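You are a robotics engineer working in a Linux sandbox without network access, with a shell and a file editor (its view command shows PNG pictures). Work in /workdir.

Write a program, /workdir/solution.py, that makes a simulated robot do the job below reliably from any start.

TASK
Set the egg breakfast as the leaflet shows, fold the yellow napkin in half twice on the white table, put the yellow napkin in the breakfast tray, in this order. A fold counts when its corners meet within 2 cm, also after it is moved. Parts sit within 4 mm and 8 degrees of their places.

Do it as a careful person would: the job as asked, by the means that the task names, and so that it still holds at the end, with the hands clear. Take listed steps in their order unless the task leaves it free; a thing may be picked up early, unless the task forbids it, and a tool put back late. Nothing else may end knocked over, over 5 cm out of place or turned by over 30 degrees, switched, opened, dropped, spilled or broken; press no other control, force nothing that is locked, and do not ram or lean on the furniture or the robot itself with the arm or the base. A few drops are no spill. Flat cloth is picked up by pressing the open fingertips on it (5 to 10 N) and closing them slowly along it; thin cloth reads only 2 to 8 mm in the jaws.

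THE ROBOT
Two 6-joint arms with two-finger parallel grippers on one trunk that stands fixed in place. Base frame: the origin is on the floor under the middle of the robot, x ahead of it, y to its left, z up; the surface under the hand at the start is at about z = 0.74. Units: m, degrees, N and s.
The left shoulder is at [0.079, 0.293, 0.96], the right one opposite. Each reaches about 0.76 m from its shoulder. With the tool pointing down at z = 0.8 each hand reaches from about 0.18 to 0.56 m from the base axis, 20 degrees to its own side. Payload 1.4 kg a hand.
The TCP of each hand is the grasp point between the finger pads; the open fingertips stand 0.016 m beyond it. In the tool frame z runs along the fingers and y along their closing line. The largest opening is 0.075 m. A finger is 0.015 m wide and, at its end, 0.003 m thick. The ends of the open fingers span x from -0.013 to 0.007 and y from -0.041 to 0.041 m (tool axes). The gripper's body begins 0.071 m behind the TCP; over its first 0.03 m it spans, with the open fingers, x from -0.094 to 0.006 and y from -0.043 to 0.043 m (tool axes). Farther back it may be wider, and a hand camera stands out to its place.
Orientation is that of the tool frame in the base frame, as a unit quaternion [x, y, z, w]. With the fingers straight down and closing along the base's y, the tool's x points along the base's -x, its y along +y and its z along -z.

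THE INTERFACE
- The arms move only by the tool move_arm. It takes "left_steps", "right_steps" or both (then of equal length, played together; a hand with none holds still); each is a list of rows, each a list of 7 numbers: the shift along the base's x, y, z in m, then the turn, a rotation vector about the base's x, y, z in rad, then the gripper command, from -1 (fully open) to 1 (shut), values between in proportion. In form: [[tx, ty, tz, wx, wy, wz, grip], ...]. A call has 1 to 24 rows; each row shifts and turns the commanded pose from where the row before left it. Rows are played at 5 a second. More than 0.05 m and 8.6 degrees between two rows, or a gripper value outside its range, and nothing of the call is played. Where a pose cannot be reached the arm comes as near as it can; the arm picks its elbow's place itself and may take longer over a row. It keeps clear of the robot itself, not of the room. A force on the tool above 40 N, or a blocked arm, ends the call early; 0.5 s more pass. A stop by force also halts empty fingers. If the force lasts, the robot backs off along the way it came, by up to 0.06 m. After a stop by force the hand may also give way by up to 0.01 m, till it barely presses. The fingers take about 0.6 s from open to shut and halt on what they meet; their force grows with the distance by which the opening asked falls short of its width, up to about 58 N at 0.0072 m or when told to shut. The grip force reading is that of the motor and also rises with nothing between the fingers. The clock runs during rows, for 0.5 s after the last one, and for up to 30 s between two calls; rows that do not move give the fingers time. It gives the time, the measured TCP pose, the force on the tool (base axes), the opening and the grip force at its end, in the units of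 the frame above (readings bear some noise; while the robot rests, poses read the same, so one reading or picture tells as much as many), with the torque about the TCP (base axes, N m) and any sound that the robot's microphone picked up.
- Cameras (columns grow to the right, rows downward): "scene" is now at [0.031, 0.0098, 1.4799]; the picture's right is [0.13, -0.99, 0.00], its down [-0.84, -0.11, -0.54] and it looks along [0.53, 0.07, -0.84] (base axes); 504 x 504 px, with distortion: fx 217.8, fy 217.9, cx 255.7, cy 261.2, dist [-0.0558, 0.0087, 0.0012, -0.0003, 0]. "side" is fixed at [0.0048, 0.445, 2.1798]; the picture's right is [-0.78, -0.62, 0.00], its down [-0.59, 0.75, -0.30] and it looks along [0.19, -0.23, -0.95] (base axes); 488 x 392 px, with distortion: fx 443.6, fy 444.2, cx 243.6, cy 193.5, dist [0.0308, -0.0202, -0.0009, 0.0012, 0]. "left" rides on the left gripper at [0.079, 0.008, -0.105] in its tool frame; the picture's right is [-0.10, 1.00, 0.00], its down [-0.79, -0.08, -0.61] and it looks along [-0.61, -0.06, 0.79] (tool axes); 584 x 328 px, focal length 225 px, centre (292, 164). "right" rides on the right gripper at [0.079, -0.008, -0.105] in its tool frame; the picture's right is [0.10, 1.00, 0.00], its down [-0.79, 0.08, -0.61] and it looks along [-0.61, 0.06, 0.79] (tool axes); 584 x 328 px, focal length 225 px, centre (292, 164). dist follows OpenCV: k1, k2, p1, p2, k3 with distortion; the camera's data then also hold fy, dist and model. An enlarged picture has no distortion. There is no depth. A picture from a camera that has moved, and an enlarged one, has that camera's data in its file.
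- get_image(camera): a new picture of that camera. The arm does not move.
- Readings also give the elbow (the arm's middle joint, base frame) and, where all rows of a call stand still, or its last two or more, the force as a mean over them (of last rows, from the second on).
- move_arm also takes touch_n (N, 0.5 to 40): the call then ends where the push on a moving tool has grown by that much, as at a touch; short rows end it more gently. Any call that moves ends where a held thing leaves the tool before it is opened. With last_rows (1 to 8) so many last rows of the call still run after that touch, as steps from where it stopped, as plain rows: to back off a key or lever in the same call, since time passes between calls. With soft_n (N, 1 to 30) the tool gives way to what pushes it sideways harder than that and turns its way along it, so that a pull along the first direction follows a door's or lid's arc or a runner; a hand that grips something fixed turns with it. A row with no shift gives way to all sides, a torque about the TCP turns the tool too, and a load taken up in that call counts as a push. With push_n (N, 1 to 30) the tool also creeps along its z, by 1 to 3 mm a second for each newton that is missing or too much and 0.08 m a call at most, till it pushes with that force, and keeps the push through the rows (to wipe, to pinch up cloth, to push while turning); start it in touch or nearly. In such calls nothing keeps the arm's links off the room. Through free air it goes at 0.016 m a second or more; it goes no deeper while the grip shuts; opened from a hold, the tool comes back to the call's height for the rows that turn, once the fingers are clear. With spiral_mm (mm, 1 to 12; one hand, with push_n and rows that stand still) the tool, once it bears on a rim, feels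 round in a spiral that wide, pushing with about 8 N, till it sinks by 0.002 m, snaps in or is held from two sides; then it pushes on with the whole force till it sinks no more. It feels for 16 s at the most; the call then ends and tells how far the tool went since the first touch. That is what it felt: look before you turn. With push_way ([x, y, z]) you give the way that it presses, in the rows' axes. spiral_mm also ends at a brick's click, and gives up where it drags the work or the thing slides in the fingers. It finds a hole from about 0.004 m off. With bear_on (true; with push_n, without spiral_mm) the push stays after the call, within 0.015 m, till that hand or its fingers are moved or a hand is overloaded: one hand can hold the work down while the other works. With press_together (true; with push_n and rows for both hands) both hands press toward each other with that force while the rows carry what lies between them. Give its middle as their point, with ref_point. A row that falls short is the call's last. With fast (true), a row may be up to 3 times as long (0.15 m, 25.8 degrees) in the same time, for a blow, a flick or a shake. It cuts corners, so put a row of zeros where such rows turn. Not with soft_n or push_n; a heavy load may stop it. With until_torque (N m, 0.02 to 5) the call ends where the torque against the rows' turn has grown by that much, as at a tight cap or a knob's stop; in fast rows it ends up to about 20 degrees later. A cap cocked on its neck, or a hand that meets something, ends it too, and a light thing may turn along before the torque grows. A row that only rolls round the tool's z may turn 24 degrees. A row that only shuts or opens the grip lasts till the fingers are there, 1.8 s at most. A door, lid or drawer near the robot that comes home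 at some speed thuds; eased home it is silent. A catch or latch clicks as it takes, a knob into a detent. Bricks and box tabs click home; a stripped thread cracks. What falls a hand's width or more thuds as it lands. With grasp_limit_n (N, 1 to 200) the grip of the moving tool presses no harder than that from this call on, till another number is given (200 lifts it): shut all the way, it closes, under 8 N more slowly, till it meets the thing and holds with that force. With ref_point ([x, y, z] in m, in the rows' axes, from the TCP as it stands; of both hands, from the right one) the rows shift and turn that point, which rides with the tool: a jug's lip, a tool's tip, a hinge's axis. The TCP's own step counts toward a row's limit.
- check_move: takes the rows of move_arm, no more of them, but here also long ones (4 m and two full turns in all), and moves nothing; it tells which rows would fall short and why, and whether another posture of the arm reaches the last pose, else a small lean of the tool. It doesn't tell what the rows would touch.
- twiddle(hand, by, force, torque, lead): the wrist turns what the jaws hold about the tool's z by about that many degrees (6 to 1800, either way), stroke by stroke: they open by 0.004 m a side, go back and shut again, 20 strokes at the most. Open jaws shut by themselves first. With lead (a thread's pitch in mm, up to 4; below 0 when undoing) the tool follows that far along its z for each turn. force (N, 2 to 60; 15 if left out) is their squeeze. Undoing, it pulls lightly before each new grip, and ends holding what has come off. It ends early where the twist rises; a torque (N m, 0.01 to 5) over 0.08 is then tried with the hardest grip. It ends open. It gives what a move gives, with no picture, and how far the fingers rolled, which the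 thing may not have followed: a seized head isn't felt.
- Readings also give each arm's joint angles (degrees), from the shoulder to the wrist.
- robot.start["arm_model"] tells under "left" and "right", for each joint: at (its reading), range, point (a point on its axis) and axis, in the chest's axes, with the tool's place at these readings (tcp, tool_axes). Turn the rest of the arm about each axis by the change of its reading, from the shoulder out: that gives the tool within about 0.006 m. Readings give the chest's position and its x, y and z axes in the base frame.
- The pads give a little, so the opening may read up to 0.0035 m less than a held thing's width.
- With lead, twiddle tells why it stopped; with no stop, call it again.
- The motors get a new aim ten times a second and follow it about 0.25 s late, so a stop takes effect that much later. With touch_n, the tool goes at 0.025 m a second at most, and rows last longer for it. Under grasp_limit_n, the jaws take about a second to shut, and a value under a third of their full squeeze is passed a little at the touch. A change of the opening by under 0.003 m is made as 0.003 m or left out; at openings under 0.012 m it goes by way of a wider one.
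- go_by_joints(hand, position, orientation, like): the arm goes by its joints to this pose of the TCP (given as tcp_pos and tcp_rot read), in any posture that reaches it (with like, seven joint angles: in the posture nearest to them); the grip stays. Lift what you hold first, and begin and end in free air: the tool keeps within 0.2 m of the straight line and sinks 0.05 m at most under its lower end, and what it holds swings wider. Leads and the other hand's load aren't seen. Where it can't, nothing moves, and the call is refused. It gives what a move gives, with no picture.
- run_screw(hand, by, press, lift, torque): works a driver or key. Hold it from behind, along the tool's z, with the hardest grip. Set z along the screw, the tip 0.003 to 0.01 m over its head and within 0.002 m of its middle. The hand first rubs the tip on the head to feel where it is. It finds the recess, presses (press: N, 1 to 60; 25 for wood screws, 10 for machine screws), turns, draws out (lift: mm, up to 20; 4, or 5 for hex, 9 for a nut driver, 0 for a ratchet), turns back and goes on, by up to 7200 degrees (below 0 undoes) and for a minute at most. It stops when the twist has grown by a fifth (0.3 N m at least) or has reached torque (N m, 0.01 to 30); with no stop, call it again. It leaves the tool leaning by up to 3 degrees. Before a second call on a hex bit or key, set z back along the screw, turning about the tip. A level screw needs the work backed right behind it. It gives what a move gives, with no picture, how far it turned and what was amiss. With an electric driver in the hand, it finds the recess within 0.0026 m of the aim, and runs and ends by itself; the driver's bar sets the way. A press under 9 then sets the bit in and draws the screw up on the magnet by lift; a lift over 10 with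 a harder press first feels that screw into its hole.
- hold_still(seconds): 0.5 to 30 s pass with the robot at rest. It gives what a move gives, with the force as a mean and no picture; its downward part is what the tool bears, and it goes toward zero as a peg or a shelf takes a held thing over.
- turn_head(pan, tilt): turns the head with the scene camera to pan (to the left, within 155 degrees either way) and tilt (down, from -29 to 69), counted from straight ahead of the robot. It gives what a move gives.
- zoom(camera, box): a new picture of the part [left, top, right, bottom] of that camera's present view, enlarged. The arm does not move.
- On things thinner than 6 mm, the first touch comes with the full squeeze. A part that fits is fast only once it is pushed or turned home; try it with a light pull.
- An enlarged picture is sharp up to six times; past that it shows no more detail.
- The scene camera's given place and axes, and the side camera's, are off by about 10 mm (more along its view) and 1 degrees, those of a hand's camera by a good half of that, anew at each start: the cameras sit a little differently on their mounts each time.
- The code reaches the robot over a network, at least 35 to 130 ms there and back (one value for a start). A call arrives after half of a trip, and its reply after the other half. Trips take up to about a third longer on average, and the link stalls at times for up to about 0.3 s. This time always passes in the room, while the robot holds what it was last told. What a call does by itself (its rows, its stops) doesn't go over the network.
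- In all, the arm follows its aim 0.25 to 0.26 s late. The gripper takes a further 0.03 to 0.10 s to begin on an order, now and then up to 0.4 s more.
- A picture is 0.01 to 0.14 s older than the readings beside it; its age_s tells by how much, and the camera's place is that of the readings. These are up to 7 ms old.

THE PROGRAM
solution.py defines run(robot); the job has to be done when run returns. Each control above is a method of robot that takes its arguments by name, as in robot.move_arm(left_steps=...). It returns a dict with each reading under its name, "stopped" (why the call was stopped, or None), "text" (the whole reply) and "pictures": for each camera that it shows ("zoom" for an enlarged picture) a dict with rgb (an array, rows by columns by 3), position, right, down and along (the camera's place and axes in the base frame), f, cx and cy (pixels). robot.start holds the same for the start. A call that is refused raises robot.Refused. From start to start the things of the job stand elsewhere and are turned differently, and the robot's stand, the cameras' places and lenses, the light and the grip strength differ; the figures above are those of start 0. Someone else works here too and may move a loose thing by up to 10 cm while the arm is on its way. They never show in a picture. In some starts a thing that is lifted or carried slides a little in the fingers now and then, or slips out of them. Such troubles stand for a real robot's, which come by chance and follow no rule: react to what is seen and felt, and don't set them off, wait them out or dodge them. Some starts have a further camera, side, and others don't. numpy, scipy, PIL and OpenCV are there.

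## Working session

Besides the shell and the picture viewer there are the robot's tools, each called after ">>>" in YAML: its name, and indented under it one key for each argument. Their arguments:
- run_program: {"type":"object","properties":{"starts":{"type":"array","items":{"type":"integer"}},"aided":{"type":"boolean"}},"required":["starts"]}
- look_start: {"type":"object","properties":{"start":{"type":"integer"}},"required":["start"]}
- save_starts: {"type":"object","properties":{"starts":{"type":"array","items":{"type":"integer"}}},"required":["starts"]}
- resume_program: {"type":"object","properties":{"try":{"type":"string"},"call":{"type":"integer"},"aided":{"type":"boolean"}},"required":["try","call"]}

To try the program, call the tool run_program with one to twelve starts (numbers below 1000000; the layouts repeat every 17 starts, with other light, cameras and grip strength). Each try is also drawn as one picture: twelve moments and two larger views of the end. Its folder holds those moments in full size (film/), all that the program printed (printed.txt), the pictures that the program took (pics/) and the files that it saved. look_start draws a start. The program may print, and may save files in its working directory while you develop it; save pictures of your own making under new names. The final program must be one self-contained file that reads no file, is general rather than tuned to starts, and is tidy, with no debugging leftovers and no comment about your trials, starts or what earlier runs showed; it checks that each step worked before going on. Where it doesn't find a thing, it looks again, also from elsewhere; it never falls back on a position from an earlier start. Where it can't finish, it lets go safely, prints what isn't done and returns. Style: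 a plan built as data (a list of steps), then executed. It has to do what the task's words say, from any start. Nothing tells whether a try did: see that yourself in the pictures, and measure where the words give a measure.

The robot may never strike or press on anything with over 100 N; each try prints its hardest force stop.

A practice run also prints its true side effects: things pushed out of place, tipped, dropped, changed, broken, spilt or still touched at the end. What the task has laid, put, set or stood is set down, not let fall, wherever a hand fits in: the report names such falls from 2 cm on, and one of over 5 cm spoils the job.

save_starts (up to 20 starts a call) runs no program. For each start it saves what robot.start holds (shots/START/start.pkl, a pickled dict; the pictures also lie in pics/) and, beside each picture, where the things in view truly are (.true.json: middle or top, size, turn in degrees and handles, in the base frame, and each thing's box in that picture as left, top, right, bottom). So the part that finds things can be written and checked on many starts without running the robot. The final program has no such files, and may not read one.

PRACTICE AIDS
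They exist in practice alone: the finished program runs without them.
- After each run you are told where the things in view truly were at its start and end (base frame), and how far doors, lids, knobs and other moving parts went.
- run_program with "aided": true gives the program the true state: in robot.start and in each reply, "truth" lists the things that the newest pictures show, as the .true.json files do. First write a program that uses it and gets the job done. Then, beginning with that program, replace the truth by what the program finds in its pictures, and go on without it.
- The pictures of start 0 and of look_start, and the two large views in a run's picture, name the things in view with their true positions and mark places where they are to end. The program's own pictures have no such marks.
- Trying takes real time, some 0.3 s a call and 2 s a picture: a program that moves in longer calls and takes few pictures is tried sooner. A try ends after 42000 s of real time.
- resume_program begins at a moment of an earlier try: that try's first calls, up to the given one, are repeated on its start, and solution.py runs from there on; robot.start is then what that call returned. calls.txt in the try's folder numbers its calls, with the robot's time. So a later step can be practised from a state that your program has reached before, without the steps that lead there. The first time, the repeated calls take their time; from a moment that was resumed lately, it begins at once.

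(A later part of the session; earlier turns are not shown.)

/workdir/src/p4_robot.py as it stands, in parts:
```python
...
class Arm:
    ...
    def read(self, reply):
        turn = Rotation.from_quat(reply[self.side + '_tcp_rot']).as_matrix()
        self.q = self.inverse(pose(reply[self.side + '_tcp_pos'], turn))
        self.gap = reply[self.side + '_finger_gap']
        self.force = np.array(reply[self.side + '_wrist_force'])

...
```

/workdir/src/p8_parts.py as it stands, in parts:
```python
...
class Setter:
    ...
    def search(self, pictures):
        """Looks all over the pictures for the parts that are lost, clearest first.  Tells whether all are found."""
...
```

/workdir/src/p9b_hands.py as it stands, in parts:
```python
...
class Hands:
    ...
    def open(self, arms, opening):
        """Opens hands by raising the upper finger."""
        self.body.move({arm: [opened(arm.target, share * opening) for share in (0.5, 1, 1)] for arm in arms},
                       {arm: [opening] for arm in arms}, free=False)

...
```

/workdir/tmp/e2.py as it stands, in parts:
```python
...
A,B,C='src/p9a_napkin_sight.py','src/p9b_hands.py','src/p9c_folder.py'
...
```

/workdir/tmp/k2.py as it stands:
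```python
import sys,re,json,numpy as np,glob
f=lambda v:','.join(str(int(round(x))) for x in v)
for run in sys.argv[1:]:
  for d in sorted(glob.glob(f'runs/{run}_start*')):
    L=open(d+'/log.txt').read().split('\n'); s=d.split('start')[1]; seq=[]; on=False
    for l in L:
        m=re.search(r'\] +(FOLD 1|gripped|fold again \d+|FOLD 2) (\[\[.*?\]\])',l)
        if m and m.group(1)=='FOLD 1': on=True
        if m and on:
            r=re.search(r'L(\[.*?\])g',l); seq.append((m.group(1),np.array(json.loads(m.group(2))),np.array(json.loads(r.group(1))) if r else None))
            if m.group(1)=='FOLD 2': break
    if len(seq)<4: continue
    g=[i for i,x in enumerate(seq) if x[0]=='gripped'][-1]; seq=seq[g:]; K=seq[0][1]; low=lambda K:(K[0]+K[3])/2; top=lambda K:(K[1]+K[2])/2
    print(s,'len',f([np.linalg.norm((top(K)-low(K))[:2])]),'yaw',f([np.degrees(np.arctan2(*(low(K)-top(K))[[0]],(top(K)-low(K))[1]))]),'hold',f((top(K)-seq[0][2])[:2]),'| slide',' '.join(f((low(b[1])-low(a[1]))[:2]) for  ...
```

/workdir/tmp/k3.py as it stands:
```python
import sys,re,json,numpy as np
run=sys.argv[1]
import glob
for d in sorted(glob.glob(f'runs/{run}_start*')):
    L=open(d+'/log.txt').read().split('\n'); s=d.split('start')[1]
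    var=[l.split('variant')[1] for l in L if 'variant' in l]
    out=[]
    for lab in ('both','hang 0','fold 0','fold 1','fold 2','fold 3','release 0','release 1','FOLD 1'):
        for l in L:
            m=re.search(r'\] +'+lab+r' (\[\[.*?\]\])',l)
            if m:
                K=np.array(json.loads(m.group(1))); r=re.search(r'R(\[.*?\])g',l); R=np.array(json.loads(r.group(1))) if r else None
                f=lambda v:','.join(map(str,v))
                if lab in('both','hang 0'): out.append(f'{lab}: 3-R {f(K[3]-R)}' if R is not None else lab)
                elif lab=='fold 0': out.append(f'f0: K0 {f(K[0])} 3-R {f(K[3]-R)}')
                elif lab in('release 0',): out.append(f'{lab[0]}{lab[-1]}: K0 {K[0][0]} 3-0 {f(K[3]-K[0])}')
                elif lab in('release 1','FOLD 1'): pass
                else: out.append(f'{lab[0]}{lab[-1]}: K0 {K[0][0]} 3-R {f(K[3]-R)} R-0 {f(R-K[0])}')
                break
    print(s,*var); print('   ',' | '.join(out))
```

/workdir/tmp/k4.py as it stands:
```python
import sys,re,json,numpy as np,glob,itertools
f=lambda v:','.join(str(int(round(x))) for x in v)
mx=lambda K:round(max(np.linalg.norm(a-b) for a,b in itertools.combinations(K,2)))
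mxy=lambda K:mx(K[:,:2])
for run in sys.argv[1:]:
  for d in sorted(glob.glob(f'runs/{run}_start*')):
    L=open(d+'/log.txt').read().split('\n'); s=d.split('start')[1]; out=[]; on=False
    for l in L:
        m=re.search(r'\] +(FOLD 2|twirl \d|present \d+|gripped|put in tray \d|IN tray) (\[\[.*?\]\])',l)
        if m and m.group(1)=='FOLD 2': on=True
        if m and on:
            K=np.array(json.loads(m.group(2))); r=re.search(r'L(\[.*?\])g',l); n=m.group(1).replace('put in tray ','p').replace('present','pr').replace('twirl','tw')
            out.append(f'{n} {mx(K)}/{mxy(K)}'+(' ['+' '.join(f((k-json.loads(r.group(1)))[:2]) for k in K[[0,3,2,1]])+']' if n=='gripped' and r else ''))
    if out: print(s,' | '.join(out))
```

```bash
cd /workdir; python3 tmp/k3.py 032 | grep -v '^[0-9]* *$' | sed 's/.*hang 0: //; s/f0: [^|]*|//' | cut -c1-190; python3 tmp/k2.py 032; python3 tmp/k4.py 032 | sed 's/| p[012] [^|]*//g'; grep -h "rehearsed" runs/032_start*/log.txt | sed 's/.*\] *\[/[/' | tr '\n' ' '
```

```text
3-R -14,-21,-10 |  f1: K0 395 3-R -13,-27,-7 R-0 193,21,177 | f2: K0 398 3-R -11,-27,-6 R-0 39,24,71 | f3: K0 398 3-R -11,-27,-5 R-0 31,25,43 | r0: K0 394 3-0 9,2,4
3-R -16,-20,-15 |  f1: K0 411 3-R -11,-26,-10 R-0 195,24,180 | f2: K0 418 3-R -13,-28,-11 R-0 37,26,75 | f3: K0 419 3-R -13,-30,-11 R-0 33,29,48 | r0: K0 393 3-0 13,1,2
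3-R -16,-30,-2 |  f1: K0 391 3-R -14,-29,-7 R-0 186,23,179 | f2: K0 390 3-R -14,-33,-6 R-0 45,27,72 | f3: K0 389 3-R -15,-33,-6 R-0 37,31,46 | r0: K0 371 3-0 20,0,1
3-R -19,-30,-9 |  f1: K0 411 3-R -16,-35,-10 R-0 155,51,185 | f2: K0 413 3-R -16,-38,-8 R-0 8,43,74 | f3: K0 413 3-R -16,-38,-9 R-0 32,42,51 | r0: K0 412 3-0 -13,12,2
3-R -23,-32,-5 |  f1: K0 421 3-R -16,-36,-4 R-0 175,37,180 | f2: K0 422 3-R -20,-34,-4 R-0 37,26,69 | f3: K0 422 3-R -19,-35,-1 R-0 26,32,44 | r0: K0 401 3-0 13,-5,5
3-R -24,-30,-6 |  f1: K0 389 3-R -22,-35,-6 R-0 197,36,181 | f2: K0 388 3-R -22,-36,-4 R-0 48,35,74 | f3: K0 389 3-R -17,-37,5 R-0 32,32,45 | r0: K0 386 3-0 7,1,9
3-R -20,-24,2 |  f1: K0 378 3-R -18,-22,2 R-0 193,19,177 | f2: K0 380 3-R -19,-26,1 R-0 43,21,69 | f3: K0 380 3-R -19,-25,2 R-0 33,23,43 | r0: K0 384 3-0 -4,9,0
3-R -15,-34,2 |  f1: K0 415 3-R -14,-32,-4 R-0 172,26,177 | f2: K0 422 3-R -10,-35,6 R-0 27,28,74 | f3: K0 423 3-R -8,-34,8 R-0 14,30,44 | r0: K0 419 3-0 -4,-4,10
3-R -11,-39,1 |  f1: K0 377 3-R -6,-37,1 R-0 194,35,180 | f2: K0 377 3-R -4,-39,7 R-0 46,34,74 | f3: K0 377 3-R -3,-39,8 R-0 26,37,46 | r0: K0 375 3-0 -5,10,4
3-R -6,-33,4 |  f1: K0 398 3-R -4,-35,3 R-0 186,32,177 | f2: K0 399 3-R -5,-36,3 R-0 41,33,71 | f3: K0 395 3-R -7,-36,-2 R-0 28,30,42 | r0: K0 391 3-0 10,3,10
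3-R -8,-30,0 |  f1: K0 454 3-R -6,-33,-5 R-0 142,39,179 | f2: K0 464 3-R -12,-30,-13 R-0 24,5,75 | f3: K0 464 3-R -10,-33,-10 R-0 -5,28,46 | r0: K0 462 3-0 -16,-6,9
3-R -20,-37,-3 |  f1: K0 378 3-R -14,-38,-5 R-0 199,35,178 | f2: K0 376 3-R -16,-38,-3 R-0 51,32,71 | f3: K0 363 3-R -14,-39,-2 R-0 37,31,42 | r0: K0 360 3-0 3,3,6
187 len 341 yaw -1 hold -26,18 | slide 13,-18 0,0 0,0 2,-4 0,0 -2,0 | top-L -30,-6,8 top-low 0,0,28 6,-10,8 4,-10,4
188 len 342 yaw 2 hold -24,15 | slide 5,-8 1,0 0,-1 0,0 0,0 -1,0 | top-L -26,-12,7 top-low 4,1,23 6,-8,7 8,-9,5
189 len 340 yaw 1 hold -20,19 | slide 8,-14 0,0 1,-2 -1,-1 -4,-5 -1,0 | top-L -22,-6,6 top-low -2,8,20 -2,5,1 -2,5,2
190 len 342 yaw -1 hold 15,4 | slide 0,0 0,0 0,0 0,0 0,0 | top-L -29,106,12 top-low -3,125,52 -2,110,34 0,110,33
191 len 341 yaw 3 hold -23,20 | slide 15,-16 1,-1 0,-4 2,-9 0,0 0,0 | top-L -24,-16,10 top-low -8,14,24 -1,5,0 -1,5,0
192 len 345 yaw -1 hold -25,16 | slide 4,-8 1,0 0,-1 0,0 0,0 -2,1 | top-L -28,-6,6 top-low 2,8,21 4,0,3 4,0,0
193 len 339 yaw -1 hold -18,16 | slide 4,-8 0,0 0,-2 -1,-1 0,0 -2,2 | top-L -20,-5,6 top-low 10,7,22 10,1,0 10,0,0
196 len 346 yaw 3 hold -19,20 | slide 8,-8 1,0 0,-1 0,-2 -2,-2 0,-1 | top-L -20,-10,8 top-low -8,14,16 -6,8,8 -4,10,6
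197 len 344 yaw -7 hold -25,17 | slide 4,-6 1,-1 0,0 0,0 0,0 -2,1 | top-L -30,-6,4 top-low 6,-2,18 5,-7,0 4,-6,0
200 len 342 yaw -2 hold -28,16 | slide 4,-5 0,0 -2,-2 -1,-2 0,0 0,0 | top-L -26,-1,6 top-low -4,4,20 -1,-6,7 2,-7,0
201 len 335 yaw 14 hold -24,12 | slide 6,-4 0,0 0,0 0,0 1,0 1,0 | top-L -20,-11,6 top-low -14,5,19 -7,-2,3 -8,-2,0
203 len 338 yaw -6 hold -27,15 | slide 10,-23 2,-2 2,-2 4,-6 -2,-4 -4,2 | top-L -30,4,0 top-low -4,12,13 -4,10,14 -6,10,1
187 FOLD 2 14/13 | pr 2 17/13 | gripped 14/13 [0,30 -4,22 -12,32 -11,27] | p3 17/14 | IN tray 15/15
188 FOLD 2 20/20 | pr 2 23/15 | gripped 16/16 [-12,24 -15,16 -25,15 -19,26] | p3 23/19 | IN tray 20/18
189 FOLD 2 22/22 | pr 4 26/24 | gripped 26/26 [-6,31 -21,16 -10,22 -1,33] | p3 27/26 | IN tray 26/26
191 FOLD 2 19/19 | pr 4 19/15 | gripped 19/19 [-4,25 -19,14 -7,19 -8,19] | p3 28/16 | IN tray 20/13
192 FOLD 2 10/10 | pr 2 16/9 | gripped 9/9 [-11,30 -12,25 -13,24 -5,29] | p3 13/13 | IN tray 13/13
193 FOLD 2 16/16 | pr 4 18/14 | gripped 15/15 [-6,30 -6,30 -10,16 -8,27] | p3 20/18 | IN tray 19/17
196 FOLD 2 20/17 | pr 2 35/18 | gripped 20/18 [-17,10 -26,14 -13,10 -10,5] | p3 26/23 | IN tray 25/23
197 FOLD 2 11/11 | pr 3 9/9 | gripped 12/10 [-12,21 -8,20 -16,22 -11,30] | p3 8/8 | IN tray 10/10
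200 FOLD 2 22/22 | pr 2 21/21 | gripped 23/23 [-8,22 -13,12 -25,11 -9,27] | p3 25/24 | IN tray 24/24
201 FOLD 2 20/20 | pr 3 23/21 | gripped 24/23 [-31,-2 -29,13 -31,10 -25,20] | p3 21/17 | IN tray 21/19
203 FOLD 2 19/19 | pr 3 24/23 | gripped 23/22 [-13,22 -18,15 4,19 -7,26] | p3 23/22 | IN tray 14/13
[ 0.4 -0.3 -4.1] [ 0.1 -0.4 -5.8] [-0.1  0.1 -7.2] [-0.2 -0.  -4.4] [ 0.  -0.3 -4.6] [ 0.1  0.  -7.1] [-0.   0.1 -6.5] [-0.1 -0.1 -5.5] [-0.3 -0.2 -5.2] [ 0.1  0.1 -8.9] [ 0.1 -0.2 -4.4] [-0.4  0.2 -8.2] 
```

```bash
cd /workdir && cat > tmp/k3.py <<'E'
import sys,re,json,glob,numpy as np
f=lambda v:','.join(map(str,v))
for d in sorted(glob.glob(f'runs/{sys.argv[1]}_start*')):
    L=open(d+'/log.txt').read().split('\n'); s=d.split('start')[1]
    if sys.argv[2:] and s not in sys.argv[2:]: continue
    rows=[]
    for l in L:
        m=re.search(r'\] +(hang 0|fold \d|release \d|FOLD 1) (\[\[.*?\]\])',l)
        if m: rows.append((m.group(1),np.array(json.loads(m.group(2))),{a:np.array(json.loads(r.group(1))) for a in 'LR' for r in [re.search(a+r'(\[.*?\])g',l)] if r}))
    if len(rows)<6: continue
    n=[r[0] for r in rows].index('release 0'); land=rows[n-1]
    for a,lo,up in (('R',0,3),('L',1,2)):
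        Ks=[r[1] for r in rows[1:]]
        print(s if a=='R' else '   ',a,'low',f(Ks[0][lo][:2]),'mv',' '.join(f((B[lo]-A[lo])[:2]) for A,B in zip(Ks,Ks[1:])),'| top-low x',' '.join(str(K[up][0]-K[lo][0]) for K in Ks[2:-1]),'=>',f(Ks[-1][up]-Ks[-1][lo]),'| top-hand',f(land[1][up]-land[2][a]),'hz',land[2][a][2])
E
python3 tmp/k3.py 032
```

```text
187 R low 400,139 mv -5,-10 3,-1 0,0 2,-1 -6,0 0,0 0,0 | top-low x 28 20 17 9 9 => 9,1,1 | top-hand -8,-27,0 hz 18
    L low 380,470 mv 18,-3 1,2 1,0 0,0 0,0 0,1 0,0 | top-low x 27 18 14 14 1 => 1,2,0 | top-hand -17,22,9 hz 15
188 R low 403,149 mv 8,-7 7,-2 1,1 0,0 -26,0 0,0 0,0 | top-low x 24 20 20 13 12 => 12,1,2 | top-hand -9,-31,-4 hz 22
    L low 367,478 mv 11,-5 -3,-1 -1,1 0,1 4,7 -1,0 0,0 | top-low x 36 23 16 12 9 => 9,-1,1 | top-hand -16,22,9 hz 14
189 R low 391,-5 mv 0,1 -1,-1 -1,2 -17,2 -1,1 0,0 0,0 | top-low x 31 22 33 20 20 => 20,0,1 | top-hand -12,-35,-4 hz 17
    L low 369,343 mv -2,-1 -4,0 0,1 -1,2 0,0 0,0 0,0 | top-low x 34 19 17 17 8 => 8,-1,5 | top-hand -14,21,8 hz 12
190 R low 410,76 mv 1,-2 2,0 0,0 0,1 -1,-3 0,0 0,0 | top-low x -8 16 17 -13 -13 => -13,11,2 | top-hand -8,-37,2 hz 21
    L low 443,413 mv 1,0 0,0 0,-1 2,-2 2,-2 0,0 0,0 | top-low x -63 -73 -78 -81 -90 => -90,27,2 | top-hand -20,21,11 hz 15
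191 R low 420,95 mv 1,-1 1,-2 0,0 -18,0 -3,1 0,0 0,0 | top-low x 17 7 25 13 13 => 13,-5,5 | top-hand -15,-37,7 hz 17
    L low 374,434 mv 3,-4 -3,0 -2,3 -1,2 0,0 0,1 0,0 | top-low x 37 20 13 13 0 => 0,-5,0 | top-hand -16,19,9 hz 13
192 R low 394,26 mv -5,-7 -1,-5 1,0 -1,0 -2,0 0,0 0,0 | top-low x 26 15 12 7 7 => 7,2,4 | top-hand -18,-38,1 hz 20
    L low 376,365 mv 10,-4 2,-1 0,1 1,1 1,1 0,0 0,0 | top-low x 32 18 12 11 9 => 9,3,2 | top-hand -17,20,10 hz 15
193 R low 384,-14 mv -6,2 2,0 0,0 4,-1 0,-1 0,0 0,0 | top-low x 24 14 5 -4 -4 => -4,9,0 | top-hand -18,-26,3 hz 15
    L low 360,337 mv 9,-2 -1,1 0,0 1,2 0,2 0,0 0,0 | top-low x 29 18 16 15 13 => 13,-4,1 | top-hand -15,13,6 hz 14
196 R low 410,35 mv 5,-2 7,0 1,1 -3,0 -1,0 -1,0 0,0 | top-low x 17 6 8 -4 -3 => -3,-4,9 | top-hand -4,-28,13 hz 17
    L low 383,382 mv 2,-2 -1,0 0,0 -2,1 0,1 -2,0 0,0 | top-low x 36 20 15 15 9 => 9,2,1 | top-hand -14,22,9 hz 13
197 R low 381,-74 mv -4,-3 0,0 0,0 0,0 -2,3 0,0 0,0 | top-low x 42 23 13 -5 -5 => -5,10,4 | top-hand -5,-40,3 hz 18
    L low 379,281 mv 13,-4 0,0 0,0 1,0 2,3 0,0 0,0 | top-low x 24 17 11 9 1 => 1,-7,1 | top-hand -20,16,9 hz 13
200 R low 400,33 mv -2,0 1,-1 -4,-2 -2,-1 -2,2 0,0 0,0 | top-low x 36 21 16 10 10 => 10,3,10 | top-hand -5,-36,-1 hz 15
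    L low 384,376 mv 5,0 -1,1 1,0 3,1 1,0 -1,0 0,0 | top-low x 29 25 19 18 10 => 10,2,-4 | top-hand -15,22,9 hz 12
201 R low 443,103 mv 11,0 10,2 0,1 -1,0 -1,-2 0,0 0,0 | top-low x 12 -15 -11 -16 -16 => -16,-6,9 | top-hand -2,-34,3 hz 19
    L low 366,433 mv -2,-3 -5,-2 0,2 0,0 0,0 0,0 0,0 | top-low x 33 23 15 15 7 => 7,-1,9 | top-hand -20,17,9 hz 15
203 R low 384,-80 mv -6,-3 -2,-2 -13,4 -4,0 1,0 0,0 0,0 | top-low x 35 23 11 3 3 => 3,3,6 | top-hand -13,-40,2 hz 16
    L low 373,276 mv 17,-8 0,-1 1,2 2,0 2,2 -1,0 0,0 | top-low x 29 15 6 4 0 => 0,-6,1 | top-hand -20,19,7 hz 15
```

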